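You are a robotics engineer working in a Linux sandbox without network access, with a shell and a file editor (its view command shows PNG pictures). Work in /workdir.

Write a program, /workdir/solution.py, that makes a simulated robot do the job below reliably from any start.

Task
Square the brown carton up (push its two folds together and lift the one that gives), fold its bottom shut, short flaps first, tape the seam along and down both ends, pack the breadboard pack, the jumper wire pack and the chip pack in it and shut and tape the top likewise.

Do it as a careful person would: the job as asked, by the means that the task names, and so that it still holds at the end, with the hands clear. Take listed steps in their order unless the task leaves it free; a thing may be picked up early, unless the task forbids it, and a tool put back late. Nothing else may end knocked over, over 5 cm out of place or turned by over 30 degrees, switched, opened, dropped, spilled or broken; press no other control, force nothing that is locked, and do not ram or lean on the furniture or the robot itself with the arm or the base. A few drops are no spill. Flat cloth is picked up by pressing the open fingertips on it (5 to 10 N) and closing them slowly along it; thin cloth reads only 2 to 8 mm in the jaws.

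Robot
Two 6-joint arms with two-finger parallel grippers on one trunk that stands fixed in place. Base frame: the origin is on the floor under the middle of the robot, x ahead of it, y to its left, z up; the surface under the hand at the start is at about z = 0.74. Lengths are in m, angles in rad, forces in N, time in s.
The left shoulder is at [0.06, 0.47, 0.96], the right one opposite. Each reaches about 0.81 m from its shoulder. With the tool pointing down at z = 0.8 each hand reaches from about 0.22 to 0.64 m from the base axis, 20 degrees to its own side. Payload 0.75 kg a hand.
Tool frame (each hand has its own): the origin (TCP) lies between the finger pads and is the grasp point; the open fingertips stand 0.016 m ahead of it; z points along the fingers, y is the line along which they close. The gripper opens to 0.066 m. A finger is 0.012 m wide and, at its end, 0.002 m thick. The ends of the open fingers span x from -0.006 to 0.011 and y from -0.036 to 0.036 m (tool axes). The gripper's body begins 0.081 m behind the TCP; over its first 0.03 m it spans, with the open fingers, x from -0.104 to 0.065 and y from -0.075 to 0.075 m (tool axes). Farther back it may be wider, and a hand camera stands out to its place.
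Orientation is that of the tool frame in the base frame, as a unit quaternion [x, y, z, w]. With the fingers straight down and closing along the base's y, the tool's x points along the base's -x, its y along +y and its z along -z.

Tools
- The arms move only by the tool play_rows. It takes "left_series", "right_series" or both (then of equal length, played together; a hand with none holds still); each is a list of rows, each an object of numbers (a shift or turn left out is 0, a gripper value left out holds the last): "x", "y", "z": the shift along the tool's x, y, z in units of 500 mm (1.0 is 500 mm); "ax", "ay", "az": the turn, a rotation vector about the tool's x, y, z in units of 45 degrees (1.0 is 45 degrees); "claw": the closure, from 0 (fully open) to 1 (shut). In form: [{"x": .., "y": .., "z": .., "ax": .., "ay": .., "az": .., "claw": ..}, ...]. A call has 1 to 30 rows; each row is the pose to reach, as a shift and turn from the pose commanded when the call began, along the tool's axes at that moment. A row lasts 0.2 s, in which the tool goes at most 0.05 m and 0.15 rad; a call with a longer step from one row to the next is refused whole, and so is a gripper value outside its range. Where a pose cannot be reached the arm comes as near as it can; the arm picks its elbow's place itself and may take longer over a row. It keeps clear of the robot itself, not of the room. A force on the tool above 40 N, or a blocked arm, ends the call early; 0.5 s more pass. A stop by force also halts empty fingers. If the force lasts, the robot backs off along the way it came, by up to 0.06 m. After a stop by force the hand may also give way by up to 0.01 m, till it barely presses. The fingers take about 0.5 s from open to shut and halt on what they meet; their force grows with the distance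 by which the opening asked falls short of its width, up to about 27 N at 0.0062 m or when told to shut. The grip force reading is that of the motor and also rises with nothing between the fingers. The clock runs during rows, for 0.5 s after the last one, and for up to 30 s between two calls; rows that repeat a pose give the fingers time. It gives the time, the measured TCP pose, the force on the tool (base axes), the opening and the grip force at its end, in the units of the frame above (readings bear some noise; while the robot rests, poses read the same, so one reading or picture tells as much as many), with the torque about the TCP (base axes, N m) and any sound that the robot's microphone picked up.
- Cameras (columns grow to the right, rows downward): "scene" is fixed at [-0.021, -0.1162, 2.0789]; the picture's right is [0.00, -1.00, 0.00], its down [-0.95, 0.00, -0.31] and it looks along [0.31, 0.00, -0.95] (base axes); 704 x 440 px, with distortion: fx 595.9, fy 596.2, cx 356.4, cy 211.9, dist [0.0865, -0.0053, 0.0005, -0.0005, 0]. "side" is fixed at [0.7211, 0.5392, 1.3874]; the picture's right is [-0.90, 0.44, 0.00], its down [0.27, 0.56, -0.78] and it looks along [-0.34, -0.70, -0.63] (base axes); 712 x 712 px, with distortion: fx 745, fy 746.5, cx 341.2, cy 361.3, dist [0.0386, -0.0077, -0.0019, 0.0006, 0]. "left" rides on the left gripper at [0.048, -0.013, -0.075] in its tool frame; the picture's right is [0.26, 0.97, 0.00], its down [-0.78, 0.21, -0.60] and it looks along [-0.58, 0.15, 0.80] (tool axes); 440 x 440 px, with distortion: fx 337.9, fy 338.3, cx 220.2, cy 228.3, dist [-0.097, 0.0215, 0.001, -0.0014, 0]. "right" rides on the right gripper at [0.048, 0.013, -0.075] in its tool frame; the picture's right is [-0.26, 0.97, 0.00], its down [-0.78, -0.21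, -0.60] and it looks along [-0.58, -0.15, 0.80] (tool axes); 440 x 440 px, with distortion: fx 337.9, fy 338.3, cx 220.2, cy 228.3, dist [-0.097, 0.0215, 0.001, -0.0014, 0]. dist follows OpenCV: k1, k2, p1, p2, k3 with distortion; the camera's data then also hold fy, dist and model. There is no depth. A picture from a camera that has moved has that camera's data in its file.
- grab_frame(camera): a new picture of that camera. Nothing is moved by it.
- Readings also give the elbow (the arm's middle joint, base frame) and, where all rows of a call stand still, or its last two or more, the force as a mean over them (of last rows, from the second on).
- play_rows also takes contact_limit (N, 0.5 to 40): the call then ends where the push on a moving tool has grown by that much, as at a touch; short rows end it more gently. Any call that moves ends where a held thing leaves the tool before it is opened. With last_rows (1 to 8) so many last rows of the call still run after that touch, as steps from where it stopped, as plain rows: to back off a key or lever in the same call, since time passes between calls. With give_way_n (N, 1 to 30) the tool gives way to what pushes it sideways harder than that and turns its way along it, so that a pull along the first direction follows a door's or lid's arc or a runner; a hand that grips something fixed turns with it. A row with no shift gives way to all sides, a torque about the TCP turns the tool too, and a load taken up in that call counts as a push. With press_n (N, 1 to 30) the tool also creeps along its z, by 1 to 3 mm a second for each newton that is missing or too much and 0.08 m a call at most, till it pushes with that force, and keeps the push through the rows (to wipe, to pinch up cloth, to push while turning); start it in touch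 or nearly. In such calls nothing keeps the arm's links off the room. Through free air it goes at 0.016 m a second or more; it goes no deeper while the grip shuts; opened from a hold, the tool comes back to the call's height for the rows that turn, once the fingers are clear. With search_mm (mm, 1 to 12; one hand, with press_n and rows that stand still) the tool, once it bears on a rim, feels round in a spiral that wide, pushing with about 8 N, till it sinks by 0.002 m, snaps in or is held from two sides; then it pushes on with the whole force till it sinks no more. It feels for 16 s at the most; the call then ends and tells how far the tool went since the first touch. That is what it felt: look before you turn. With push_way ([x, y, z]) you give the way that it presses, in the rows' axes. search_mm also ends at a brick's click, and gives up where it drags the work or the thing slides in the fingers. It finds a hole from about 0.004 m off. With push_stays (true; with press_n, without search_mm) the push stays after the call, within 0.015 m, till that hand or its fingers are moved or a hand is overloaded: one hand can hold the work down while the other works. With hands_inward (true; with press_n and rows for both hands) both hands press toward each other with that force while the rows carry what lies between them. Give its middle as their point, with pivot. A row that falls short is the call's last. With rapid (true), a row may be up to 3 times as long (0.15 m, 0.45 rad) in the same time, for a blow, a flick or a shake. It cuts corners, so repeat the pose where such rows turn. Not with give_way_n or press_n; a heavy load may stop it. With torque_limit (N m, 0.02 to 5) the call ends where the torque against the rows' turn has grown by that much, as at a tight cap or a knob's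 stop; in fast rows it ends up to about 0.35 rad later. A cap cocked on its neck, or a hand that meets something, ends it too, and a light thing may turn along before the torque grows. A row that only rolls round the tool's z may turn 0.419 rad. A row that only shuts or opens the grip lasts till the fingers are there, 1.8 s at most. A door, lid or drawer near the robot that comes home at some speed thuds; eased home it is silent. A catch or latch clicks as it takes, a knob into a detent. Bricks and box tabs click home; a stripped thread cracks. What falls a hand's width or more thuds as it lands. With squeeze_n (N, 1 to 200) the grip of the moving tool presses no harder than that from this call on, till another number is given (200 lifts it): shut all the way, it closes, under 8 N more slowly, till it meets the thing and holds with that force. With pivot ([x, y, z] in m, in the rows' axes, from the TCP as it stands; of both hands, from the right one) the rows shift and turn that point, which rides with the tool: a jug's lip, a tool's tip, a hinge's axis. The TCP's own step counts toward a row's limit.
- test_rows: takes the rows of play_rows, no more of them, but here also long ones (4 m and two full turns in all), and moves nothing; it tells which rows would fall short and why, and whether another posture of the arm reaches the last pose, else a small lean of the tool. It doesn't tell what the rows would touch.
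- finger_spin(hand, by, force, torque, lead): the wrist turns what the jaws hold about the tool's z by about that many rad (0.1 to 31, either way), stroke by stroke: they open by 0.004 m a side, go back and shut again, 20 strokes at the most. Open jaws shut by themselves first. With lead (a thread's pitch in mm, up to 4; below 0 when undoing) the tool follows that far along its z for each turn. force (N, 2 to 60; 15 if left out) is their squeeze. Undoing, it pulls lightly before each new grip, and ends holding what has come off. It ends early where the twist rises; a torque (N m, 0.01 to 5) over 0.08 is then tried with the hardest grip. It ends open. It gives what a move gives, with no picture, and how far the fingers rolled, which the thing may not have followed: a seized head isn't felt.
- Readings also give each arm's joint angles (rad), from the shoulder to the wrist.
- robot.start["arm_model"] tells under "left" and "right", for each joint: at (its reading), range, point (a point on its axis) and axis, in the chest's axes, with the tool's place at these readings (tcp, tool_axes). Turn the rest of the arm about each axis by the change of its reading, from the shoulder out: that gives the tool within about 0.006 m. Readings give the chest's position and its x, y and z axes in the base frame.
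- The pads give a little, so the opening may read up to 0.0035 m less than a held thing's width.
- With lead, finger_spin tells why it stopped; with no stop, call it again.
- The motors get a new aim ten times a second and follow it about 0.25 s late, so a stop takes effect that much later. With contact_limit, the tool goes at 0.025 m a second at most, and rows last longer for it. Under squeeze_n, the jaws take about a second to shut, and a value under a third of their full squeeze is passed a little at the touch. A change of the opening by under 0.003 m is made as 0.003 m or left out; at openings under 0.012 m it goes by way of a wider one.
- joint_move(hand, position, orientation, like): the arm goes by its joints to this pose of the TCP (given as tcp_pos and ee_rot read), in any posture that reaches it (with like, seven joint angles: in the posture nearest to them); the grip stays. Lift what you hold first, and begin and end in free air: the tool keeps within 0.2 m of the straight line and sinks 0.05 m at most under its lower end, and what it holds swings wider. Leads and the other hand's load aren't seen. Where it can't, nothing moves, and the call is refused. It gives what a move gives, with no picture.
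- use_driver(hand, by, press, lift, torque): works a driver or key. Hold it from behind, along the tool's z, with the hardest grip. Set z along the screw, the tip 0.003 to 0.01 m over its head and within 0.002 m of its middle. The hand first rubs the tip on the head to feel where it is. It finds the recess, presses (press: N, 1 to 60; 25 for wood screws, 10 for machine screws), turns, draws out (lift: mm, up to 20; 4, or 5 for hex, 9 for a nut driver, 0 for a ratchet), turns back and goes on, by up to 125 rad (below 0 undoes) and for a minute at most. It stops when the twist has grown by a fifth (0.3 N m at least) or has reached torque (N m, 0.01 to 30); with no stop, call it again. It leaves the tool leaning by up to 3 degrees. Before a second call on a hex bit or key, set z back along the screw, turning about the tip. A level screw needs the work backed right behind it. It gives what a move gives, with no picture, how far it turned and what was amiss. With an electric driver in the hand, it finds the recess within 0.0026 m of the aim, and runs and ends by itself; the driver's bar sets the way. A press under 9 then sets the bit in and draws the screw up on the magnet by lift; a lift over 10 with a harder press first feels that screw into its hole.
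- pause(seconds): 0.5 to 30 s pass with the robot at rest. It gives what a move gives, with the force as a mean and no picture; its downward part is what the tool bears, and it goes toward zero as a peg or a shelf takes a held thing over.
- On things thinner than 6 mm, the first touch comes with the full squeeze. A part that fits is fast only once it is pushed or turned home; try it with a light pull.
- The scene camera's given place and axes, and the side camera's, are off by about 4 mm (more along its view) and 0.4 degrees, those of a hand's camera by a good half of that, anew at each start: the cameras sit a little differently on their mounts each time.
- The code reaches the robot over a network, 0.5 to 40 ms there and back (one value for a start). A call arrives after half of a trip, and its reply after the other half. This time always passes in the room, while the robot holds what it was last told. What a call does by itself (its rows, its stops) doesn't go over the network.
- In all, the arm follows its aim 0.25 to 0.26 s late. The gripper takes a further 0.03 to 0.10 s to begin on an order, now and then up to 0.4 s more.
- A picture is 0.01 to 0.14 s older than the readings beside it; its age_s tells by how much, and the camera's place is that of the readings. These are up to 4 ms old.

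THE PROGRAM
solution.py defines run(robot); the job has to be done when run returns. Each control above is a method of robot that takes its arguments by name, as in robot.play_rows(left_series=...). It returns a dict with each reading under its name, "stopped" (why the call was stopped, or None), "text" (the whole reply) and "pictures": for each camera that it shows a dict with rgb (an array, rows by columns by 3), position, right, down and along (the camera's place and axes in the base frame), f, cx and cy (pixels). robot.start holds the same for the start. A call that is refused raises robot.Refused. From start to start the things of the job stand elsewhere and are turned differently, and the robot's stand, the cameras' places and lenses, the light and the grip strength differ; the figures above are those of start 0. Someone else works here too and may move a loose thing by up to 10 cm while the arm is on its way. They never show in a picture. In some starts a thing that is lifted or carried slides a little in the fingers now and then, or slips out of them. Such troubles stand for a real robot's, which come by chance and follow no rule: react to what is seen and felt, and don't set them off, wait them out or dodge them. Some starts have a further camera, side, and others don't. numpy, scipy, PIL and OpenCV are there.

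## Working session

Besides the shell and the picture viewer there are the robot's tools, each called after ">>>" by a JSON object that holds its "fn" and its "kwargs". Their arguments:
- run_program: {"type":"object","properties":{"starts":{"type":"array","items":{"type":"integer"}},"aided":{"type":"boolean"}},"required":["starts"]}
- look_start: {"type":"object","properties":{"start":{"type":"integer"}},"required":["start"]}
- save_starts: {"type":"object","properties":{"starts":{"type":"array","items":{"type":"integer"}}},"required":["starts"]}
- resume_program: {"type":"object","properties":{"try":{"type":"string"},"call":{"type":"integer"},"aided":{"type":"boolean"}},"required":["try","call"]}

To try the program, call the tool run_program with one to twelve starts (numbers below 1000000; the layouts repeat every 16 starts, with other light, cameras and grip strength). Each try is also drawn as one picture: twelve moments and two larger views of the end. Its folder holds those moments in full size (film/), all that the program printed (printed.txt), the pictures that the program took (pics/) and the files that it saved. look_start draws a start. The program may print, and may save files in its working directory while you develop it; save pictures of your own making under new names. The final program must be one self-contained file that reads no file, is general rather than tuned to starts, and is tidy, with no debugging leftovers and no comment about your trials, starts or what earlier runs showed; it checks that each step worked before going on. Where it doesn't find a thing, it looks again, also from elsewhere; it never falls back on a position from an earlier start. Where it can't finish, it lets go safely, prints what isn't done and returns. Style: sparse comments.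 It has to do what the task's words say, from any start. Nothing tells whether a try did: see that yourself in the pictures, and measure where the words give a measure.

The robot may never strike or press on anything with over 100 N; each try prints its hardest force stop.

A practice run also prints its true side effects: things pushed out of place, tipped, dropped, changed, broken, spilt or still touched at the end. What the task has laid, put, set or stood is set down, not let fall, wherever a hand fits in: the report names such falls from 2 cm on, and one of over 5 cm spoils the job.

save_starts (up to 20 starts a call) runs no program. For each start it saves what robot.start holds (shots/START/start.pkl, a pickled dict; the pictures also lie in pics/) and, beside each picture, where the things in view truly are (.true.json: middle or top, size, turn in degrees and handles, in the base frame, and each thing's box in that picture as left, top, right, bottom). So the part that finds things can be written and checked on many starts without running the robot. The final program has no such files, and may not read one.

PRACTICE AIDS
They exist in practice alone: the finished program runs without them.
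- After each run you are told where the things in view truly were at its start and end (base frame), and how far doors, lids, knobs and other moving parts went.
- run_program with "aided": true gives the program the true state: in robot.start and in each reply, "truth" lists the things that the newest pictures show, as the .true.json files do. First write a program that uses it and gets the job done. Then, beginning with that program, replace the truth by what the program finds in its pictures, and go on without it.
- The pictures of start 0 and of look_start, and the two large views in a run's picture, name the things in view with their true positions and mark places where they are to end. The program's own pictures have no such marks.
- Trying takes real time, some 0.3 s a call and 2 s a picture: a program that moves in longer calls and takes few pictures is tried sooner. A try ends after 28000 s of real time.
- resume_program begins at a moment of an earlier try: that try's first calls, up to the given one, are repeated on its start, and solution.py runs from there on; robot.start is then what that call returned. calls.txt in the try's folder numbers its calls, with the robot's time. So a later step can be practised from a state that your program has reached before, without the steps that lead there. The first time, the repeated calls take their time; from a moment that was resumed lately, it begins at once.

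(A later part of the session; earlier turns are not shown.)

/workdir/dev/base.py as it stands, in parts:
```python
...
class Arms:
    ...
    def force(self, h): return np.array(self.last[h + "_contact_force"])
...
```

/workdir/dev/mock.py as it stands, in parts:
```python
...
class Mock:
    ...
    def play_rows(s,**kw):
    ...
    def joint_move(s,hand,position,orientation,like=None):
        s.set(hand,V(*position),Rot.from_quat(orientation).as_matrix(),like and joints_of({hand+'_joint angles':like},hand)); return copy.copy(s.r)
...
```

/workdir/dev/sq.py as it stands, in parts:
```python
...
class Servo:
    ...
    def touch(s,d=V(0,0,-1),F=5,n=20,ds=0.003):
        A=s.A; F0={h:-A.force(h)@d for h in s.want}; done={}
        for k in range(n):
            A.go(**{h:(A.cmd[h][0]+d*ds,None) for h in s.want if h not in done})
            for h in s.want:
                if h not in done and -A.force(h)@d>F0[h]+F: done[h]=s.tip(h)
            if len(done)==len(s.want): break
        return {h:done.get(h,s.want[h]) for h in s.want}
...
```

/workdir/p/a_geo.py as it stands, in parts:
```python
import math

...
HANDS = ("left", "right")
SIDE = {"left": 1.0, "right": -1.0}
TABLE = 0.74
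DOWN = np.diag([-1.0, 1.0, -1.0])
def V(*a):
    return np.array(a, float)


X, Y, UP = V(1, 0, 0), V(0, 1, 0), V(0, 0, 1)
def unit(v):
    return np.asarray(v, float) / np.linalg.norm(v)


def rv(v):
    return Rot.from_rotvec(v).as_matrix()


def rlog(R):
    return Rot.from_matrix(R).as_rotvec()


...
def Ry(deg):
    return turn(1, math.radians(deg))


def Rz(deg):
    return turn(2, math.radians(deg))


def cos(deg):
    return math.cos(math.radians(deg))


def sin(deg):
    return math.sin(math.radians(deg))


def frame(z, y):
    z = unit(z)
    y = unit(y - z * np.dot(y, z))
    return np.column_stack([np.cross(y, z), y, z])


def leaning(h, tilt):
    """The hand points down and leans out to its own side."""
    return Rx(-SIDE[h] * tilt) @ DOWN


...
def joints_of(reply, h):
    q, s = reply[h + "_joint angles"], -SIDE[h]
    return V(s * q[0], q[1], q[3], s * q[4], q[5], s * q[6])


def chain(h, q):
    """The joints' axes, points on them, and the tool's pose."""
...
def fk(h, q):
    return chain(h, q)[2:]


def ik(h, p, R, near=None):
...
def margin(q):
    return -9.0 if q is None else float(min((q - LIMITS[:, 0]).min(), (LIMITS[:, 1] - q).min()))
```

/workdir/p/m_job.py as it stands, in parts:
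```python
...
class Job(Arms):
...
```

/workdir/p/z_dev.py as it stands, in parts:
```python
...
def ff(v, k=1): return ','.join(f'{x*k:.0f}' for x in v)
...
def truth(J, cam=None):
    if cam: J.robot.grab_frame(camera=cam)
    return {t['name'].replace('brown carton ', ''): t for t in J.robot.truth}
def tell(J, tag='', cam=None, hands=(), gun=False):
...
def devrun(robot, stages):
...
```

View /workdir/start0/pics/000_side.png

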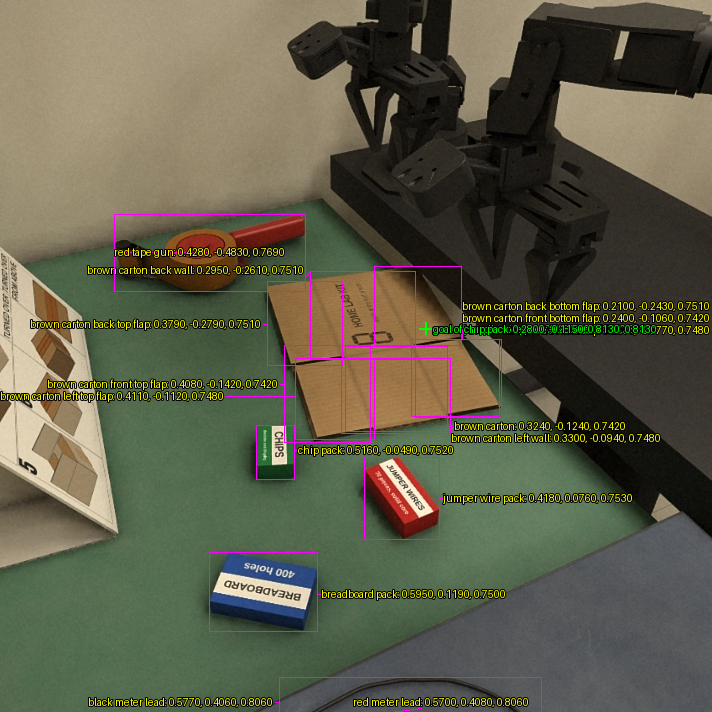

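```bash
cd /workdir; cat dev/mock.py dev/fit.py dev/gun.py dev/util.py dev/lg.py dev/crop.py mm; ls runs | tail -8; ls runs/032_start6 runs/032_start6/pics
```

```text
# kinematic dry run of solution.py: python3 dev/mock.py START
import sys,os,copy,runpy; sys.path.insert(0,'/workdir/dev')
from util import *
WARN=[]
class Refused(Exception): pass
class Mock:
    Refused=Refused
    def __init__(s,n):
        s.start=pickle.load(open(f'/workdir/shots/{n}/start.pkl','rb')); s.r=copy.deepcopy(s.start); s.T={}
        for f in glob.glob(f'/workdir/shots/{n}/pics/*.true.json'):
            for t in json.load(open(f))['things']: s.T[t['name']]=t
        s.start['truth']=s.r['truth']=list(s.T.values()); s.r['stopped']=None; s.held=None
        s.P={h:(V(*s.r[h+'_tcp_pos']),Rot.from_quat(s.r[h+'_ee_rot']).as_matrix()) for h in HANDS}
    def set(s,h,p,R,like=None):
        q=ik(h,p,R,joints_of(s.r,h) if like is None else like); assert margin(q)>0,(h,p,q); g=SIGN[h]
        if like is None and (abs(q[4])<0.2 or np.abs(q-joints_of(s.r,h)).max()>0.4): WARN.append((round(s.r['time_s']),h[0],round(q[4],2)))
        s.P[h]=(p,R); s.r[h+'_tcp_pos']=list(p); s.r[h+'_ee_rot']=list(Rot.from_matrix(R).as_quat()); s.r[h+'_joint angles']=[g*q[0],q[1],0,q[2],g*q[3],q[4],g*q[5]]
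        if h=='right' and s.held:
            t=s.T['red tape gun']; G=R@s.held[1]; c=p+R@s.held[0]
            t.update(centre=list(c),yaw=math.degrees(math.atan2(G[1,0],G[0,0])),tilt=math.degrees(math.acos(G[2,2])),handles=[list(c+G@V(-0.0935,-0.0175,0))])
    def play_rows(s,**kw):
        for h in HANDS:
            rows=kw.get(h+'_series')
            if not rows: continue
            assert len(rows)<=30
            p0,R0=s.P[h]
            for r in rows:
                p=p0+R0@V(*[r.get(k,0) for k in 'xyz'])*0.5; R=R0@rv(V(*[r.get('a'+k,0) for k in 'xyz'])*math.pi/4)
                assert np.linalg.norm(p-s.P[h][0])<0.0501*(3 if kw.get('rapid') else 1)
                s.set(h,p,R)
                if 'claw' in r:
                    s.r[h+'_width']=0.066*(1-r['claw']); t=s.T['red tape gun']
                    if h=='right' and r['claw']>0.9 and not s.held and np.linalg.norm(p-V(*t['handles'][0]))<0.06:
                        G=Rz(t['yaw']); W=G@Ry(40); s.held=(R.T@W@G.T@(V(*t['centre'])-p),R.T@W)
            n=len(rows)
        s.r['time_s']+=0.5+0.2*n
        return copy.copy(s.r)
    def joint_move(s,hand,position,orientation,like=None):
        s.set(hand,V(*position),Rot.from_quat(orientation).as_matrix(),like and joints_of({hand+'_joint angles':like},hand)); return copy.copy(s.r)
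    def pause(s,seconds): return copy.copy(s.r)
    def grab_frame(s,camera): return dict(pictures={camera:s.start['pictures'][camera]},truth=s.r['truth'])
os.makedirs('/tmp/mock',exist_ok=True); os.chdir('/tmp/mock')
SIGN={"left":-1,"right":1}
m=Mock(int(sys.argv[1]))
import io,contextlib,traceback
o=io.StringIO()
try:
    G={}; exec(compile(open('/workdir/solution.py').read(),'/workdir/solution.py','exec'),G)
    def trim(a,push=None,gain=0):
        if push is not None: a.fake=V(*push)
    def read(a,r,old=G['Arm'].read): old(a,r); a.push=getattr(a,'fake',np.zeros(3))
    G['Arm'].trim=trim; G['Arm'].read=read
    def feel(J,hands,way=V(0,0,-1),force=5,far=0.04,step=0):
        J.go({h:(J.arm[h].at+way*min(0.012,far/2),) for h in hands}); return {h:J.arm[h].pos for h in hands}
    G['Arms'].feel=feel
    oc=G['Job'].carry
    def carry(J,*a,**k):
        for x in J.arm.values(): x.lead=x.lead*0
        return oc(J,*a,**k)
    G['Job'].carry=carry
    if G.get('RESUME'):
        st=pickle.loads(G['_z'].decompress(G['_b64'].b64decode(G['RESUME'][2])))
        for h in HANDS: m.set(h,*st['arm'][h]['cmd'],st['arm'][h]['q'])
        R=glob.glob('/workdir/runs/'+os.environ.get('RES','none')+'*/log.pkl')
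    with contextlib.redirect_stdout(o): G['run'](m)
    print('mock ok, t=%.0f'%m.r['time_s'])
except Exception:
    print(o.getvalue()[-300:]); print(''.join(traceback.format_exc().splitlines(True)[-12:])[-900:])
w={}
for t,h,q in WARN: w[t,h]=min(w.get((t,h),9),abs(q))
if w: print('singular:',' '.join(f'{t}{h}:{q}' for (t,h),q in w.items())[:400])
if len(sys.argv)>2: print(o.getvalue())
import sys; sys.path.insert(0,'/workdir/dev')
from util import *
def rows(R):
    L=[e for e in pickle.load(open(R+'/log.pkl','rb')) if e[0]=='move']
    out={h:[] for h in HANDS}; prev={}
    for _,cmd,r in [e[:3] for e in L]:
        for h in HANDS:
            q=joints_of(r,h); p=V(*r[h+'_tcp_pos']); Q=Rot.from_quat(r[h+'_ee_rot']).as_matrix()
            qm=ik(h,p,Q,q); qc=ik(h,*cmd[h],q)
            if qm is None or qc is None or r['stopped']: prev.pop(h,None); continue
            ax,pt,tp,_=chain(h,qm)
            J=np.vstack([np.cross(ax,tp-pt).T,ax.T])
            tau=-J.T@np.r_[r[h+'_contact_force'],r[h+'_torque']]
            if h in prev and np.abs(qc-prev[h][0]).max()>1e-4 and np.abs(qc-qm).max()<0.3: out[h].append(np.r_[qc-qm,tau,qm-prev[h][1],qm])
            prev[h]=(qc,qm)
    return {h:np.array(v) for h,v in out.items()}
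if __name__=='__main__':
  for R in sorted(glob.glob('runs/*'))[2:]:
    if not os.path.exists(R+'/log.pkl'): continue
    try: D=rows(R)
    except Exception as e: print(R,e); continue
    for h,d in D.items():
        if len(d)<25: continue
        s=''
        for j in range(6):
            X=np.c_[d[:,j],np.ones(len(d))]; c=np.linalg.lstsq(X,d[:,6+j],rcond=None)[0]; res=d[:,6+j]-X@c
            s+=f' | {c[0]:.0f} {c[1]:+.2f} ({res.std():.2f})'
        print(R[5:],h[0],len(d),s)
from scipy.optimize import least_squares
def gunR(az,lean):
    z=-V(math.cos(math.radians(az)),math.sin(math.radians(az)),0); x=V(0,0,-1)
    return np.column_stack([x,np.cross(z,x),z])@Rz(lean)
ROLLER=V(0.141,-0.05,0); GRASP=V(-0.055,-0.018,-0.004)
EYE={'left':(V(0.048,-0.013,-0.075),unit(V(-0.58,0.15,0.8))),'right':(V(0.048,0.013,-0.075),unit(V(-0.58,-0.15,0.8)))}
def look(h,target,az,down,dist):
    d=V(math.cos(math.radians(az))*math.cos(math.radians(down)),math.sin(math.radians(az))*math.cos(math.radians(down)),-math.sin(math.radians(down)))
    side=V(-math.sin(math.radians(az)),math.cos(math.radians(az)),0)
    R=frame(d,side)@frame(EYE[h][1],V(0,1,0)).T
    return (target-d*dist-R@EYE[h][0],R)
def truegun(t,R0):
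    c=V(*t['centre']); hd=V(*t['handles'][0])-c
    def res(x):
        R=rv(x)@R0; y=math.radians(t['yaw'])
        return np.r_[(R@V(-0.0935,-0.0175,0)-hd)/0.0005,(math.degrees(math.acos(R[2,2]))-t['tilt'])/0.4,(R[1,0]*math.cos(y)-R[0,0]*math.sin(y))/0.01,x/0.2]
    return c,rv(least_squares(res,np.zeros(3)).x)@R0
class Gun:
    def __init__(s,A): s.A=A; s.TG=Ry(-40)@DOWN; s.PG=GRASP
    def pick(s,g,x=-0.055):
        A=s.A; G=Rz(g['yaw']); p=V(*g['centre'])+G@V(x,-0.018,-0.004); R=G@DOWN
        A.go(right=[(p+V(0,0,0.08),R,0),(p,R,0)],hold=1)
        A.go(right=(None,None,1),hold=5)
        A.go(right=(p+V(0,0,0.22),R),step=0.02,hold=2)
    def true(s): return truegun(s.A.truth()['red tape gun'],s.A.pose('right')[1]@s.TG.T)
    def learn(s):
        c,G=s.true(); p,R=s.A.cmd['right']; s.TG=G.T@R; s.PG=G.T@(p-c)
    def at(s,r,lean,az=90):
        G=gunR(az,lean); return (r+G@(s.PG-ROLLER),G@s.TG)
    def tell(s,tag,cam=None):
        A=s.A
        if cam: A.snap(cam)
        c,G=s.true(); P,Q=A.pose('right'); f=lambda v:','.join(f'{x:.0f}' for x in v)
        gx=Q.T@G[:,0]; t=A.truth().get('brown carton')
        print(tag,'ro',f((c+G@ROLLER)*1000),'roll %.0f tw %.0f'%(math.degrees(math.asin(G[2,2])),math.degrees(math.atan2(gx[2],-gx[0]))),'e',f((P-A.cmd['right'][0])*1000),'F',f(A.force('right')),'c',t and f(V(*t['centre'])*1000),*[l for l in A.last['text'].split('\n') if 'sound' in l or 'heard' in l])
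import sys,json,pickle,glob,os
sys.path.insert(0,'/workdir/dev')
from base import *
from mont import mont
from scipy.optimize import least_squares
class Cam:
    def __init__(s,d,rgb=None):
        s.p=np.array(d['position'],float); R=np.column_stack([d['right'],d['down'],d['along']]).astype(float)
        u,_,vt=np.linalg.svd(R); s.R=u@vt
        s.K=np.array([[d['f'],0,d['cx']],[0,d.get('fy',d['f']),d['cy']],[0,0,1.]]); s.dist=np.array(d.get('dist',[0]*5),float)
        s.rgb=d.get('rgb') if rgb is None else rgb
    def proj(s,P):
        P=np.asarray(P,float); q=(P-s.p)@s.R
        x=q[...,0]/q[...,2]; y=q[...,1]/q[...,2]; r2=x*x+y*y; k1,k2,p1,p2,k3=s.dist
        f=1+k1*r2+k2*r2*r2
        return np.stack([(x*f+2*p1*x*y+p2*(r2+2*x*x))*s.K[0,0]+s.K[0,2],(y*f+p1*(r2+2*y*y)+2*p2*x*y)*s.K[1,1]+s.K[1,2]],-1)
    def ray(s,uv):
        n=cv2.undistortPoints(np.asarray(uv,float).reshape(-1,1,2),s.K,s.dist).reshape(-1,2)
        return np.c_[n,np.ones(len(n))]@s.R.T
    def onz(s,uv,z):
        r=s.ray(uv); return s.p+r*((z-s.p[2])/r[:,2])[:,None]
    def moved(s,x):
        import copy; c=copy.copy(s); c.R=rv(x[:3])@s.R; c.p=s.p+x[3:6]; return c
    def ortho(s,o,ex,ey,w,h,res):
        u,v=np.meshgrid(np.arange(w)-w/2,np.arange(h)-h/2)
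        P=np.asarray(o)+u[...,None]*res*np.asarray(ex)+v[...,None]*res*np.asarray(ey)
        m=s.proj(P).astype(np.float32)
        return cv2.remap(s.rgb,m[...,0],m[...,1],cv2.INTER_CUBIC)
def load(png):
    return Cam(json.load(open(png[:-4]+'.json')),cv2.imread(png)[...,::-1].copy())
def boxpts(t):
    s=np.array(t['size'])/2
    return np.array(t['centre'])+np.array([[a,b,c] for a in(-1,1) for b in(-1,1) for c in(-1,1)])*s@Rz(t['yaw']).T
exec(open('/workdir/dev/kin.py').read())
import sys; sys.path.insert(0,'/workdir/dev')
from util import *
R=os.environ.get('RUN') or sorted(glob.glob('/workdir/runs/*'))[-1]
f=lambda v:','.join(f'{x:.0f}' for x in v)
for e in pickle.load(open(R+'/log.pkl','rb')):
    if e[0]!='move' or not int(sys.argv[2])<=e[3]<=int(sys.argv[3]): continue
    _,cmd,r,n,aim=e; s=f"{n}"
    for h in HANDS:
        if h[0] in sys.argv[1]:
            p=V(*r[h+'_tcp_pos']); Q=Rot.from_quat(r[h+'_ee_rot']).as_matrix(); at,Ra,tip=aim[h]
            s+=f" |{h[0]} {f((p+Q@tip)*1000)} e {f((p+Q@tip-at)*1000)} r {f(np.degrees(rlog(Q@Ra.T)))} P {f(-V(*r[h+'_contact_force']))} w{r[h+'_width']*1000:.0f}"
    if 'c' in sys.argv[1]:
        for t in sorted(r.get('truth',[]),key=lambda t:t['name']):
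            k=''.join(w[0] for w in t['name'].split()[2:])
            if t['name']=='brown carton': s+=f" |{f(V(*t['centre'])*1000)} y{t['yaw']:.0f} t{t['tilt']}"
            elif 'now' in t and (k=='lw' or (k[-1]=='f' and abs(t['now'])>1.9)): s+=f" {k}={t['now']:.0f}"
    print(s,(r['stopped'] or '')[:40])
import sys,cv2,numpy as np,glob,os
# crop.py cols scale x0 y0 x1 y1 patterns
cols,sc=int(sys.argv[1]),float(sys.argv[2]); x0,y0,x1,y1=map(int,sys.argv[3:7])
R=os.environ.get('RUN') or sorted(glob.glob('/workdir/runs/*'))[-1]
fs=[f for p in sys.argv[7:] for f in sorted(glob.glob(f'{R}/pics/{p}.png')) if '/000_' not in f]
ims=[]
for f in fs:
    im=cv2.resize(cv2.imread(f)[y0:y1,x0:x1],None,fx=sc,fy=sc,interpolation=cv2.INTER_CUBIC if sc>1 else cv2.INTER_AREA)
    cv2.putText(im,os.path.basename(f)[:-4],(2,12),0,0.45,(0,255,255),1); ims.append(im)
while len(ims)%cols: ims.append(ims[0]*0)
cv2.imwrite('/workdir/v/m.png',np.vstack([np.hstack(ims[i:i+cols]) for i in range(0,len(ims),cols)]))
#!/bin/bash
# mm cols width pattern... : montage of the newest run's pictures (without the start's)
cd /workdir; rm -f v/m.png; R=${RUN:-$(ls -d runs/* | tail -1)}; c=$1; w=$2; shift 2; f=""
for p in "$@"; do f="$f $(ls $R/pics/$p.png | grep -v /000_)"; done
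python3 dev/mont.py $c $w $f
027_start6
028_start6
029_start6
030_start6
031_start6
032_start6
033_start1
033_start22
runs/032_start6:
calls.txt
film
film.png
log.pkl
marks.pkl
pics
printed.txt
solution.py

runs/032_start6/pics:
131_side.json
131_side.png
143_side.json
143_side.png
146_side.json
146_side.png
148_side.json
148_side.png
160_side.json
160_side.png
163_side.json
163_side.png
```

```bash
cd /workdir; cp -r p /tmp/p_old; cat > p/b_arms.py <<'EOF'
# Moving the arms

SAG = V(0, -0.0135, -0.0095, 0, 0, 0)
RUB = 0.85 * V(0.0027, 0.0115, 0.0095, 0.0035, 0.0035, 0.003)
STIFF = V(70, 225, 225, 70, 130, 9)


class Trouble(Exception):
    pass


def capped(v, most):
    return v * min(1.0, most / max(np.linalg.norm(v), 1e-9))


class Arm:
    """What one arm is to do: its point `tip` (tool axes) belongs at `at`, turned as `R`, and pushes with `press`.
    `lead` and `twist` are small corrections learnt from the readings."""

    def __init__(self, side, reply):
        self.side = side
        self.read(reply)
        self.tip = np.zeros(3)
        self.restart(self.tcp, self.axes)

    def restart(self, p, R):
        self.cmd = self.aim = (p, R)
        self.at, self.R = p + R @ self.tip, R
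        self.goal, self.drift = ik(self.side, p, R, self.q), np.zeros(6)
        self.goal = self.q if self.goal is None else self.goal
        self.lead, self.twist, self.press, self.pressed = np.zeros((4, 3))

    def read(self, reply):
        h = self.side
        self.tcp = V(*reply[h + "_tcp_pos"])
        self.axes = Rot.from_quat(reply[h + "_ee_rot"]).as_matrix()
        self.push = -V(*reply[h + "_contact_force"])
        self.width = reply[h + "_width"]
        self.q = joints_of(reply, h)

    @property
    def pos(self):
        return self.tcp + self.axes @ self.tip

    def use(self, tip):
        self.at = self.at + self.R @ (tip - self.tip)
        self.lead = self.lead + (rv(self.twist) - np.eye(3)) @ self.R @ (tip - self.tip)
        self.tip = tip

    def pose(self):
        R = rv(self.twist) @ self.R
        return self.at + self.lead - R @ self.tip, R

    def order(self, p, R, press):
        """The command that brings the soft joints to this pose against sag, friction and the push."""
        q = ik(self.side, p, R, self.goal)
        if margin(q) < 0.03 or np.abs(q - self.goal).max() > 0.9:
            raise Trouble(f"the {self.side} arm cannot reach {np.round(p, 3)}")
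        self.drift = np.clip(self.drift + (q - self.goal) / 0.002, -1, 1)
        self.goal, self.aim, self.pressed = q, (p, R), press
        axes, points = chain(self.side, q)[:2]
        return fk(self.side, q + SAG + RUB * self.drift + np.cross(axes, p + R @ self.tip - points) @ press / STIFF)

    def trim(self, gain=0.7, most=0.007):
        """Correct by the last reading: by the place, and along the push by the force."""
        miss, along = self.at - self.pos, np.zeros(3)
        if self.pressed.any() and self.press.any():
            way = unit(self.pressed)
            lack = (np.linalg.norm(self.pressed) - self.push @ way) * (0.0009 + 0.0011 * (1 - way[2] ** 2))
            along = way * np.clip(self.lead @ way + gain * np.clip(lack, -0.012, 0.012), -0.03, 0.03)
            self.lead, miss = self.lead - way * (self.lead @ way), miss - way * (miss @ way)
        self.lead = along + capped(self.lead + gain * miss, most)
        self.twist = capped(self.twist + gain * rlog(self.R @ self.axes.T), 0.04)

    def rebase(self):
        """Take the place reached as the aim, with the command unchanged."""
        self.lead, self.at = self.lead + self.at - self.pos, self.pos

    def relax(self):
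        self.at = self.pos
        self.lead, self.twist, self.press = np.zeros((3, 3))


class Arms:
    def __init__(self, robot):
        self.robot = robot
        self.arm = {h: Arm(h, robot.start) for h in HANDS}
        self.left, self.right = self.arm["left"], self.arm["right"]

    def take(self, reply):
        self.reply = reply
        for a in self.arm.values():
            a.read(reply)

    def play(self, paths, **options):
        """paths: hand -> one (position, axes, claw) for each row. False if the robot stopped."""
        n = max(map(len, paths.values()))
        trial = {h: copy.copy(self.arm[h]) for h in paths}
        orders = {h: [] for h in paths}
        for k in range(n):
            legs, parts = {}, 1
            for h, a in trial.items():
                p, R, claw = paths[h][min(k, len(paths[h]) - 1)]
                (p0, R0), a.cmd = a.cmd, a.order(p, R, a.pressed + (a.press - a.pressed) / min(n - k, max(3 - k, 1)))
                legs[h] = (p0, R0, a.cmd[0] - p0, rlog(R0.T @ a.cmd[1]), claw)
                parts = max(parts, math.ceil(np.linalg.norm(legs[h][2]) / 0.048), math.ceil(np.linalg.norm(legs[h][3]) / 0.145))
            for h, (p0, R0, shift, spin, claw) in legs.items():
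                orders[h] += [(p0 + shift * s, R0 @ rv(spin * s), claw) for s in np.arange(1, parts + 1) / parts]
        n = max(map(len, orders.values()))
        for i in range(0, n, 30):
            series = {}
            for h, path in orders.items():
                a = self.arm[h]
                p0, R0 = a.cmd
                rows = series[h + "_series"] = []
                for p, R, claw in path[i:i + 30]:
                    step = np.r_[R0.T @ (p - p0) / 0.5, rlog(R0.T @ R) / (math.pi / 4)]
                    rows.append(dict(zip(("x", "y", "z", "ax", "ay", "az"), map(float, step))))
                    if claw is not None:
                        rows[-1]["claw"] = float(claw)
                a.cmd, a.goal, a.aim, a.drift, a.pressed = (p, R), trial[h].goal, trial[h].aim, trial[h].drift, trial[h].pressed
            self.take(self.robot.play_rows(**series, **options))
            if self.reply["stopped"]:
                for h in paths:
                    self.arm[h].restart(self.arm[h].tcp, self.arm[h].axes)
                return False
        return True

    def go(self, ways, step=0.035, hold=0, **options):
        """ways: hand -> waypoint or list of them, each (place, axes, claw); None keeps. Hands go in step."""
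        ways = {h: w if isinstance(w, list) else [w] for h, w in ways.items()}
        paths = {h: [] for h in ways}
        last = {h: self.arm[h].aim for h in ways}
        for k in range(max(map(len, ways.values()))):
            legs, n = {}, 1
            for h, way in ways.items():
                a = self.arm[h]
                at, R, claw = (*way[min(k, len(way) - 1)], None, None, None)[:3]
                a.at, a.R = a.at if at is None else at, a.R if R is None else R
                (p0, R0), (p1, R1) = last[h], a.pose()
                legs[h] = (p0 + R0 @ a.tip, p1 + R1 @ a.tip, R0, rlog(R0.T @ R1), claw)
                far = max(np.linalg.norm(p1 - p0), np.linalg.norm(legs[h][1] - legs[h][0]))
                n = max(n, math.ceil(far / step), math.ceil(np.linalg.norm(legs[h][3]) / min(0.11, 6 * step)))
                last[h] = (p1, R1)
            for h, (t0, t1, R0, spin, claw) in legs.items():
                for s in np.arange(1, n + 1) / n:
                    R = R0 @ rv(spin * s)
                    paths[h].append((t0 + (t1 - t0) * s - R @ self.arm[h].tip, R, claw))
        return self.play({h: path + path[-1:] * hold for h, path in paths.items()}, **options)

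    def steer(self, ways, push=None, step=0.02, gain=0.7, **options):
        """Like go, after a correction by the last reading. push: hand -> force to push with."""
        for h in ways:
            a = self.arm[h]
            a.press = (push or {}).get(h, np.zeros(3))
            a.trim(gain)
        return self.go(ways, step, **options)

    def settle(self, hands=HANDS, within=0.0015, push=None, tries=4):
        push = push or {}
        for _ in range(tries):
            off = []
            for h in hands:
                a = self.arm[h]
                miss = a.at - a.pos
                if h in push:
                    way = unit(push[h])
                    miss += way * ((np.linalg.norm(push[h]) - a.push @ way) * 0.0008 - miss @ way)
                off.append(np.linalg.norm(miss))
            if max(off) < within:
                return
            self.steer({h: () for h in hands}, push)

    def feel(self, hands, way=-UP, force=5.0, far=0.04, step=0.003):
        """Creep on till each hand bears on something; gives the places, None for no touch."""
        rest = {h: self.arm[h].push @ way for h in hands}
        found = {}
        for _ in range(math.ceil(far / step)):
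            self.go({h: (self.arm[h].at + way * step,) for h in hands if h not in found})
            found.update({h: self.arm[h].pos for h in hands if h not in found and self.arm[h].push @ way > rest[h] + force})
            if len(found) == len(hands):
                break
        return {h: found.get(h) for h in hands}

    def swing(self, goals):
        """Go by the joints through free air. goals: hand -> (place, axes, claw)."""
        spans, n = {}, 1
        for h, goal in goals.items():
            a = self.arm[h]
            a.relax()
            a.at, a.R, claw = (*goal, None)[:3]
            q0, q1 = a.goal, ik(h, *a.pose())
            if margin(q1) < 0.03:
                q1 = ik(h, *a.pose(), V(0, 0, 0, 0, -99, 0))
            if margin(q1) < 0.03:
                raise Trouble(f"the {h} arm cannot reach {np.round(a.at, 3)}")
            spans[h] = (q0, q1, claw)
            poses = [fk(h, q0 + (q1 - q0) * s) for s in np.linspace(0, 1, 21)]
            for (p0, R0), (p1, R1) in zip(poses, poses[1:]):
                n = max(n, math.ceil(20 * np.linalg.norm(p1 - p0) / 0.04), math.ceil(20 * np.linalg.norm(rlog(R0.T @ R1)) / 0.12))
        return self.play({h: [(*fk(h, q0 + (q1 - q0) * k / n), claw) for k in range(1, n + 1)]
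                          for h, (q0, q1, claw) in spans.items()})

    def travel(self, h, p, R):
        """A joint move of the TCP, which also sets the commanded pose anew."""
        a, s = self.arm[h], -SIDE[h]
        q = ik(h, p, R)
        self.take(self.robot.joint_move(hand=h, position=list(map(float, p)),
                                        orientation=list(map(float, Rot.from_matrix(R).as_quat())),
                                        like=list(map(float, (s * q[0], q[1], 0, q[2], s * q[3], q[4], s * q[5])))))
        a.tip = np.zeros(3)
        a.restart(p, R)

EOF
sed -i 's/^import math$/import copy\nimport math/' p/a_geo.py
cat > /tmp/f.py <<'EOF'
import sys; sys.path.insert(0,'/workdir/dev')
from fit import *
for R in glob.glob('/workdir/runs/033*'):
  D=rows(R)
  for h,d in D.items():
    s=''
    for j in range(6):
        m=np.abs(d[:,12+j])>0.004
        X=np.c_[np.ones(m.sum()),np.sign(d[m,12+j])]
        c=np.linalg.lstsq(X,d[m,6+j],rcond=None)[0]; res=d[m,6+j]-X@c
        e=np.linalg.lstsq(X,d[m,j],rcond=None)[0]
        s+=f' | tau {c[0]:+.2f} {c[1]:+.2f} ({res.std():.2f}) e {e[0]*1000:.0f} {e[1]*1000:.1f}'
    print(h[0],len(d),s)
EOF
python3 /tmp/f.py
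```

```text
l 111  | tau -0.04 -0.01 (0.34) e 1 2.9 | tau -0.11 +0.14 (0.41) e -15 12.7 | tau -0.02 +0.80 (0.38) e -9 8.6 | tau -0.01 -0.04 (0.12) e -4 3.1 | tau -0.06 -0.23 (0.49) e 1 3.2 | tau -0.00 -0.00 (0.02) e 3 2.3
r 110  | tau +0.03 +0.10 (0.32) e 1 2.6 | tau -0.06 +0.14 (0.22) e -13 9.8 | tau -0.05 +0.54 (0.26) e -6 7.2 | tau -0.00 +0.03 (0.12) e 4 4.0 | tau +0.07 -0.10 (0.34) e -1 3.5 | tau +0.00 +0.01 (0.02) e -1 2.8
l 111  | tau -0.02 +0.03 (0.31) e 1 2.4 | tau -0.12 +0.16 (0.36) e -16 12.9 | tau -0.03 +0.72 (0.32) e -9 7.7 | tau -0.01 -0.03 (0.11) e -4 3.4 | tau -0.07 -0.23 (0.45) e 0 3.4 | tau +0.00 -0.01 (0.03) e 2 2.3
r 110  | tau +0.05 +0.01 (0.33) e 1 2.6 | tau -0.07 +0.06 (0.27) e -12 9.8 | tau -0.03 +0.75 (0.27) e -7 9.2 | tau -0.01 -0.02 (0.17) e 4 3.6 | tau +0.08 -0.10 (0.39) e -1 4.2 | tau +0.00 +0.00 (0.02) e -2 3.6
```

```bash
cd /workdir; python3 - <<'EOF'
s=open('p/b_arms.py').read()
s=s.replace('''        self.lead, self.twist, self.press, self.pressed = np.zeros((4, 3))
''','''        self.lead, self.twist, self.press, self.pressed = np.zeros((4, 3))
        self.yields = False
''')
s=s.replace("if self.pressed.any() and self.press.any():","if self.yields and self.pressed.any():")
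s=s.replace('''    def steer(self, ways, push=None, step=0.02, gain=0.7, **options):
        """Like go, after a correction by the last reading. push: hand -> force to push with."""
        for h in ways:
            a = self.arm[h]
            a.press = (push or {}).get(h, np.zeros(3))
            a.trim(gain)
''','''    def steer(self, ways, push={}, brace={}, step=0.02, gain=0.7, **options):
        """Like go, after a correction by the last reading. push: hand -> force that it is to keep up,
        brace: hand -> force that it is to bear in its place."""
        for h in ways:
            a = self.arm[h]
            a.press, a.yields = push.get(h, brace.get(h, np.zeros(3))), h in push
            a.trim(gain)
''')
s=s.replace('''within=0.0015, push=None, tries=4):
        push = push or {}
''','''within=0.0015, push={}, tries=4):
''')
open('p/b_arms.py','w').write(s)
EOF
cat > /tmp/k.py <<'EOF'
import glob
exec(''.join(open(f).read() for f in sorted(glob.glob('/workdir/p/[a-m]*.py'))))
cp=Job.clasp_pose
def scan(name,way):
  for h in HANDS:
   for off in (0,180):
    q=None; m=9; sg=9; hx=[]
    for c,W,roll,tilt in way:
        R=cp(None,h,W,roll,tilt)@Rz(off); p=c+SIDE[h]*W[:,1]*0.104-R[:,2]*0.014
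        q2=ik(h,p,R,q)
        if q is None and margin(q2)<0.05: q2=ik(h,p,R,V(0,0,0,0,-99,0))
        q=q2
        if q is None: m=-9;break
        m=min(m,margin(q)); sg=min(sg,abs(q[4])); hx.append(p+R@V(-0.108,0,-0.143))
    print(name,h,off,'margin %.2f sing %.2f'%(m,sg),np.round(q,2) if q is not None else '',np.round(hx[0],2) if hx else '',np.round(hx[-1],2) if hx else '')
S=np.linspace(0,1,19)
for yaw in (0,40):
  scan(f'turn{yaw}',[(V(0.37,-0.17,0.826)*(1-s)+V(0.38,-0.12,0.88)*s,Rz(yaw*s),90+90*s,-10*s) for s in S])
for yaw in (0,20,40):
 for d in (1,-1):
  scan(f'flip{yaw},{d}',[(V(0.39,-0.12,0.85-0.03*s+0.05*math.sin(3.14*s)),Rz(yaw),180+d*180*s,-10+22*s) for s in S])
EOF
python3 /tmp/k.py
```

```text
turn0 left 0 margin 0.24 sing 1.01 [-0.71  0.69  1.79 -2.06  1.01 -0.59] [0.48 0.09 0.83] [0.38 0.16 0.8 ]
turn0 left 180 margin -0.06 sing 1.01 [-0.71  0.69  1.79 -2.06  1.01  2.56] [0.26 0.09 0.83] [0.38 0.12 1.01]
turn0 right 0 margin 0.40 sing 1.37 [0.11 0.52 2.21 1.6  1.37 0.42] [ 0.48 -0.43  0.83] [ 0.38 -0.4   0.8 ]
turn0 right 180 margin -0.07 sing 1.37 [ 0.11  0.52  2.21  1.6   1.37 -2.72] [ 0.26 -0.43  0.83] [ 0.38 -0.36  1.01]
turn40 left 0 margin -0.09 sing 0.91 [-1.25  0.59  2.02  2.67  0.91  0.24] [0.48 0.09 0.83] [0.2  0.09 0.8 ]
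turn40 left 180 margin -0.09 sing 0.91 [-1.25  0.59  2.02  2.67  0.91 -2.91] [0.26 0.09 0.83] [0.23 0.06 1.01]
turn40 right 0 margin 0.25 sing 1.58 [0.21 0.97 1.17 1.14 1.87 0.89] [ 0.48 -0.43  0.83] [ 0.56 -0.33  0.8 ]
turn40 right 180 margin -0.08 sing 1.58 [ 0.21  0.97  1.17  1.14  1.87 -2.25] [ 0.26 -0.43  0.83] [ 0.53 -0.3   1.01]
flip0,1 left 0 margin -0.01 sing 1.02 [-0.7   0.85  1.71 -2.07  1.02  2.62] [0.39 0.16 0.77] [0.39 0.12 0.96]
flip0,1 left 180 margin 0.37 sing 1.02 [-0.7   0.85  1.71 -2.07  1.02 -0.52] [0.39 0.12 0.98] [0.39 0.16 0.75]
flip0,1 right 0 margin -0.04 sing 1.34 [ 0.11  0.7   2.13  1.61  1.34 -2.82] [ 0.39 -0.4   0.77] [ 0.39 -0.36  0.96]
flip0,1 right 180 margin 0.28 sing 1.34 [0.11 0.7  2.13 1.61 1.34 0.32] [ 0.39 -0.36  0.98] [ 0.39 -0.4   0.75]
flip0,-1 left 0 margin 0.37 sing 1.02 [-0.7   0.85  1.71 -2.07  1.02  2.62] [0.39 0.16 0.77] [0.39 0.12 0.96]
flip0,-1 left 180 margin -0.05 sing 1.02 [-0.7   0.85  1.71 -2.07  1.02 -0.52] [0.39 0.12 0.98] [0.39 0.16 0.75]
flip0,-1 right 0 margin 0.23 sing 1.34 [ 0.11  0.7   2.13  1.61  1.34 -2.82] [ 0.39 -0.4   0.77] [ 0.39 -0.36  0.96]
flip0,-1 right 180 margin -0.09 sing 1.34 [0.11 0.7  2.13 1.61 1.34 0.32] [ 0.39 -0.36  0.98] [ 0.39 -0.4   0.75]
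flip20,1 left 0 margin -0.03 sing 0.96 [-0.92  0.75  1.97 -2.79  0.96  3.  ] [0.3  0.14 0.77] [0.31 0.1  0.96]
flip20,1 left 180 margin 0.07 sing 0.96 [-0.92  0.75  1.97 -2.79  0.96 -0.15] [0.31 0.11 0.98] [0.29 0.14 0.75]
flip20,1 right 0 margin -0.03 sing 1.53 [ 0.13  0.86  1.66  1.27  1.53 -2.54] [ 0.48 -0.38  0.77] [ 0.47 -0.34  0.96]
flip20,1 right 180 margin 0.36 sing 1.53 [0.13 0.86 1.66 1.27 1.53 0.6 ] [ 0.47 -0.35  0.98] [ 0.49 -0.38  0.75]
flip20,-1 left 0 margin 0.05 sing 0.96 [-0.92  0.75  1.97 -2.79  0.96  3.  ] [0.3  0.14 0.77] [0.31 0.1  0.96]
flip20,-1 left 180 margin -0.05 sing 0.96 [-0.92  0.75  1.97 -2.79  0.96 -0.15] [0.31 0.11 0.98] [0.29 0.14 0.75]
flip20,-1 right 0 margin 0.36 sing 1.53 [ 0.13  0.86  1.66  1.27  1.53 -2.54] [ 0.48 -0.38  0.77] [ 0.47 -0.34  0.96]
flip20,-1 right 180 margin -0.01 sing 1.53 [0.13 0.86 1.66 1.27 1.53 0.6 ] [ 0.47 -0.35  0.98] [ 0.49 -0.38  0.75]
flip40,1 left 0 margin 0.08 sing 0.96 [-1.22  0.75  1.96  2.73  0.97 -2.97] [0.21 0.09 0.77] [0.24 0.06 0.96]
flip40,1 left 180 margin -0.08 sing 0.96 [-1.22  0.75  1.96  2.73  0.97  0.17] [0.24 0.06 0.98] [0.21 0.09 0.75]
flip40,1 right 0 margin -0.08 sing 1.83 [ 0.2   1.12  1.06  1.1   1.84 -2.3 ] [ 0.57 -0.33  0.77] [ 0.54 -0.3   0.96]
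flip40,1 right 180 margin 0.10 sing 1.83 [0.2  1.12 1.06 1.1  1.84 0.85] [ 0.54 -0.3   0.98] [ 0.57 -0.33  0.75]
flip40,-1 left 0 margin -0.06 sing 0.96 [-1.22  0.75  1.96  2.73  0.97 -2.97] [0.21 0.09 0.77] [0.24 0.06 0.96]
flip40,-1 left 180 margin 0.10 sing 0.96 [-1.22  0.75  1.96  2.73  0.97  0.17] [0.24 0.06 0.98] [0.21 0.09 0.75]
flip40,-1 right 0 margin 0.07 sing 1.84 [ 0.2   1.12  1.06  1.1   1.84 -2.3 ] [ 0.57 -0.33  0.77] [ 0.54 -0.3   0.96]
flip40,-1 right 180 margin -0.07 sing 1.84 [0.2  1.12 1.06 1.1  1.84 0.85] [ 0.54 -0.3   0.98] [ 0.57 -0.33  0.75]
```

```bash
cd /workdir; cat > p/m_job.py <<'EOF'
# The job

LONG, SHORT, HIGH, FLAP, BOARD = 0.2, 0.14, 0.101, 0.07, 0.0037
REST = {"left": V(0.3, 0.25, 1.03), "right": V(0.3, -0.42, 1.03)}
POINT = V(0, 0, 0.012)
ENDS = LONG / 2 + BOARD


class Job(Arms):
    def rest(self, hands=HANDS):
        for h in hands:
            self.arm[h].use(np.zeros(3))
        self.swing({h: (REST[h], DOWN) for h in hands})

    def pinch_folds(self, O, W):
        L, R = self.left, self.right
        ey = W[:, 1]
        L.use(V(0, -0.002, 0.012))
        R.use(V(0, -0.033, 0.012))
        self.swing({"left": (O + 0.118 * ey + 0.07 * UP, W @ leaning("left", 34), 1),
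                    "right": (O - 0.258 * ey + 0.07 * UP, W @ leaning("right", 33), 0)})
        self.steer({h: (a.at - 0.053 * UP,) for h, a in self.arm.items()})
        self.steer({h: () for h in HANDS})
        floor = self.feel(HANDS)
        self.floor = {h: floor[h][2] for h in HANDS}
        for h, rise in (("left", 0.0025), ("right", 0.008)):
            a = self.arm[h]
            a.at = V(*a.at[:2], floor[h][2] + rise)
        self.go({h: () for h in HANDS})
        for _ in range(2):
            self.steer({h: () for h in HANDS})
        for _ in range(5):
            self.steer({"left": (L.at - ey * 0.0038,), "right": (R.at + ey * 0.0034,)})
        for _ in range(15):
            if R.push @ ey > 7:
                break
            force = ey * max(R.push @ ey + 2.5, 1)
            self.steer({"left": (), "right": (R.at + ey * 0.001,)}, {"right": force}, {"left": -force})

    def square(self, O, W):
        L, R = self.left, self.right
        ey = W[:, 1]
        self.pinch_folds(O, W)
        a0, c0 = L.pos, R.pos
        for _ in range(14):
            self.steer({"left": (), "right": (R.at + 0.005 * UP * (R.push @ ey > 9),)}, {"right": ey * 13}, {"left": -ey * max(R.push @ ey, 0)})
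            if R.at[2] > TABLE + 0.045:
                break
        tell(self, "pop", hands=HANDS)
        R.relax()
        b = V(*c0[:2], self.floor["right"] + 0.005) + ey * SHORT
        for th in range(25, 91, 5):
            k = np.clip((th - 45) / 45, 0, 1)
            shift = -ey * 0.07 * max(th - 30, 0) / 60
            out = UP * sin(th) - ey * cos(th)
            self.steer({"left": (a0 + shift + UP * 0.005 * (th > 25),),
                        "right": (b + shift + SHORT * out, W @ leaning("right", 33 - 27 * k))},
                       {"right": -out * 5} if th > 45 else {})
        tell(self, "90", hands=HANDS)
        self.go({"right": (None, W @ leaning("right", -1))}, 0.01)
        R.rebase()
        R.use(V(0, 0.033, 0.014))
        self.steer({"right": (None, W @ leaning("right", -7))}, push={"right": -UP * 9})
        self.settle(["right"], push={"right": -UP * 9})
        tell(self, "press", "side", hands=HANDS)
        self.go({"left": (L.at + ey * 0.02 + UP * 0.01,)}, 0.01)
        self.go({"left": [(L.at + ey * 0.05 + UP * 0.05,), (L.at + ey * 0.12 + UP * 0.2,)]})
        top = R.pos[2]
        for _ in range(18):
            deep = top - R.pos[2]
            drop = SHORT - math.sqrt(SHORT ** 2 - min(math.sqrt(SHORT ** 2 - (SHORT - deep) ** 2) + 0.01, 0.105) ** 2) - deep
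            self.steer({"right": (R.at + ey * 0.01 - UP * max(drop, 0),)}, push={"right": -UP * 9})
            top = max(top, R.pos[2])
            if top - R.pos[2] > 0.037 and top - R.pos[2] - deep < 0.002:
                break
        tell(self, "135", "side", hands=["right"])
        R.relax()
        b = R.pos - SHORT * (UP * sin(135) - ey * cos(135))
        self.go({"right": [(b + SHORT * (UP * sin(th) - ey * cos(th)) + UP * 0.02 * (135 - th) / 45,) for th in range(125, 84, -10)]}, 0.012)
        self.go({"right": (R.at + UP * 0.08,)})
        self.rest()
        tell(self, "square", "side")

    def clasp_pose(self, h, W, roll, tilt):
        inward = -SIDE[h] * Y
        z = inward * cos(tilt) - UP * sin(tilt)
        return W @ Ry(roll) @ frame(z, np.cross(z, -(UP * cos(tilt) + inward * sin(tilt))))

    def clasp(self, c, W, roll, tilt):
        """Take the carton between the fingertips of both hands, by its end walls."""
        u = W[:, 1]
        for a in self.arm.values():
            a.use(V(0, 0, 0.014))
        self.swing({h: (c + SIDE[h] * u * (ENDS + 0.06) + UP * 0.12, self.clasp_pose(h, W, roll, tilt), 0.25) for h in HANDS})
        self.steer({h: (c + SIDE[h] * u * (ENDS + 0.03),) for h in HANDS}, step=0.03)
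        self.steer({h: (c + SIDE[h] * u * (ENDS + 0.012),) for h in HANDS})
        self.steer({h: (c + SIDE[h] * u * ENDS,) for h in HANDS}, step=0.006)
        for force in (3, 5, 7, 7):
            self.carry([(c, W, roll, tilt)], 0.006, force)

    def carry(self, way, step=0.02, force=7.0):
        L, R = self.left, self.right
        u = unit(L.at - R.at)
        drift = (L.at - L.pos + R.at - R.pos) @ u / 2
        lack = np.clip(((R.pressed - L.pressed) - (R.push - L.push)) @ u / 2 * 0.0018, -0.008, 0.008)
        for h, a in self.arm.items():
            along = a.lead @ u
            a.lead, a.yields = a.lead - u * along, False
            a.at, keep = a.at + u * ((a.pos - a.at) @ u), a.at
            a.trim()
            a.at = keep
            a.lead = a.lead + u * np.clip(along + 0.7 * (drift - SIDE[h] * lack), -0.025, 0.025)
            a.lead = rv(np.cross(u, way[-1][1][:, 1])) @ a.lead
            a.press = -SIDE[h] * way[-1][1][:, 1] * force
        self.go({h: [(c + SIDE[h] * W[:, 1] * ENDS, self.clasp_pose(h, W, roll, tilt)) for c, W, roll, tilt in way] for h in HANDS}, step)

    def unclasp(self):
        u = unit(self.left.at - self.right.at)
        for a in self.arm.values():
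            a.relax()
        self.go({h: (a.at + SIDE[h] * u * 0.012,) for h, a in self.arm.items()}, 0.004)
        self.go({h: [(a.at + SIDE[h] * u * 0.025,), (a.at + SIDE[h] * u * 0.03 + UP * 0.12, rv(np.cross(UP, u) * -0.4 * SIDE[h]) @ a.R)] for h, a in self.arm.items()})

    def flap_point(self, c, out, reach, radius, angle):
        """A point on a flap's outer face; c is the middle of the rim."""
        return c + out * (reach - radius * sin(angle)) + UP * radius * cos(angle)

    def fold_short(self, c, W):
        u, v = W[:, 1], W[:, 0]
        at = lambda h, r, angle: self.flap_point(c - UP * 0.0045, SIDE[h] * u, LONG / 2, r, angle)
        for a in self.arm.values():
            a.use(POINT)
        self.swing({h: (at(h, 0.06, -35) + UP * 0.08, W @ leaning(h, 25), 1) for h in HANDS})
        self.steer({h: (at(h, 0.06, -25),) for h in HANDS})
        self.steer({h: (at(h, 0.055, -10),) for h in HANDS})
        for angle in range(10, 141, 20):
            k = np.clip((angle - 50) / 70, 0, 1)
            self.steer({h: (at(h, 0.052 - 0.017 * k, angle - 4), W @ leaning(h, 25 - 5 * k)) for h in HANDS}, step=0.01)
            if angle > 80: tell(self, angle, "side" if angle in (130,) else None, hands=HANDS)
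        self.go({h: (a.at + UP * 0.12 + SIDE[h] * u * 0.02, W @ leaning(h, 25)) for h, a in self.arm.items()})

    def swivel(self, c, W, c1, W1):
        """Slide the standing carton to another place and heading by its near long flap."""
        R, hold = self.right, V(-SHORT / 2 - BOARD / 2, 0, 0.045)
        R.use(np.zeros(3))
        self.swing({"right": (c + W @ hold + UP * 0.07, W @ Rz(-90) @ DOWN, 0.2)})
        self.steer({"right": (c + W @ hold,)})
        self.steer({"right": (None, None, 1)}, hold=4)
        self.go({"right": [(R.at + UP * 0.003,), (c1 + W1 @ hold + UP * 0.003, W1 @ Rz(-90) @ DOWN)]}, 0.01)
        self.steer({"right": (c1 + W1 @ hold,)})
        self.go({"right": (None, None, 0.4)}, hold=2)
        self.go({"right": (R.at + UP * 0.07,)})

    def fold_long(self, c, W):
        u, v = W[:, 1], W[:, 0]
        out = {"left": v, "right": -v}
        at = lambda h, r, angle: (self.flap_point(c, out[h], SHORT / 2, r, angle) + SIDE[h] * u * 0.02
                                  + out[h] * 0.012 * cos(angle) + UP * 0.004 * sin(angle))
        for a in self.arm.values():
            a.use(POINT)
        self.swing({h: (at(h, 0.06, -30) + UP * 0.06 + SIDE[h] * u * 0.04, W @ leaning(h, 42), 1) for h in HANDS})
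        self.steer({h: (at(h, 0.06, -20),) for h in HANDS})
        self.steer({h: (at(h, 0.055, -8),) for h in HANDS})
        for angle in range(10, 91, 20):
            self.steer({h: (at(h, 0.052, angle),) for h in HANDS}, step=0.01)
        self.steer({h: () for h in HANDS}, push={h: -UP * 5 for h in HANDS})
        tell(self, "long", "side", hands=HANDS)
        for a in self.arm.values():
            a.relax()
        self.go({h: (a.at + UP * 0.09 + SIDE[h] * u * 0.04,) for h, a in self.arm.items()})

EOF
cat > dev/x.py <<'EOF'
def s_home(J):
    for h in HANDS: J.travel(h, REST[h], DOWN)
def s_square(J):
    t=truth(J,'scene')['brown carton']; J.square(V(*t['centre'][:2],TABLE),Rz(t['yaw']+90))
def s_turn(J):
    t=truth(J,'side')['brown carton']; W=Rz(t['yaw']+90); c=V(*t['centre'][:2],0.826)-W[:,1]*0.008
    J.clasp(c,W,90,0); I=np.eye(3)
    J.carry([(c+UP*0.03,W,90,0)]); J.carry([(V(0.38,-0.13,0.88),I,90,0)])
    c2=V(0.38,-0.13,0.9)
    for r in range(15,91,15): J.carry([(c2,I,90+r,-r/9)],step=0.012)
    tell(J,'turned',hands=HANDS)
    J.carry([(c2-UP*0.03,I,180,-10)],step=0.01); J.carry([(c2-UP*0.041,I,180,-10)],step=0.005); tell(J,'down',hands=HANDS)
    J.unclasp(); J.rest(); tell(J,'free','side')
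def boxpose(J,z):
    T=truth(J,'scene'); T.update(truth(J,'side')); t=T['brown carton']; W=Rz(t['yaw']+90)
    if W[1,1]<0: W=W@Rz(180)
    f=V(*t['centre']); c=(f+V(*T['back wall']['centre']))/2 if 'back wall' in T and t['centre'][2]>0.77 else V(0.38,-0.12,0)
    if t['centre'][2]<0.77: W=Rz(getattr(J,'yaw',0))
    print('box',ff(c,1000),t['yaw'],t['tilt']); return V(*c[:2],z),W
def s_short(J):
    J.fold_short(*boxpose(J,0.9115)); J.rest(); tell(J,'short','side')
def s_yaw(J):
    J.swivel(*boxpose(J,0.9115),V(0.37,-0.12,0.9115),Rz(40)); J.yaw=40; J.rest(); tell(J,'yawed','side')
def s_long(J):
    J.fold_long(*boxpose(J,0.9115)); J.rest(); tell(J,'long','side')
def run(robot): devrun(robot,[('home',s_home),('square',s_square),('turn',s_turn),('short',s_short),('yaw',s_yaw),('long',s_long)][:6])
EOF
python3 - <<'EOF'
s=open('/workdir/dev/mock.py').read()
s=s.replace('''    def trim(a,push=None,gain=0):
        if push is not None: a.fake=V(*push)
    def read(a,r,old=G['Arm'].read): old(a,r); a.push=getattr(a,'fake',np.zeros(3))
    G['Arm'].trim=trim; G['Arm'].read=read''','''    def read(a,r,old=G['Arm'].read):
        old(a,r); a.push=getattr(a,'pressed',np.zeros(3))
        if hasattr(a,'aim'): a.tcp,a.axes=a.aim
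    G['Arm'].read=read''')
s=s.replace('''    oc=G['Job'].carry
    def carry(J,*a,**k):
        for x in J.arm.values(): x.lead=x.lead*0
        return oc(J,*a,**k)
    G['Job'].carry=carry
''','')
open('/workdir/dev/mock.py','w').write(s)
EOF
./mk dev/x.py; python3 dev/mock.py 6
```

```text
mock ok, t=119
```

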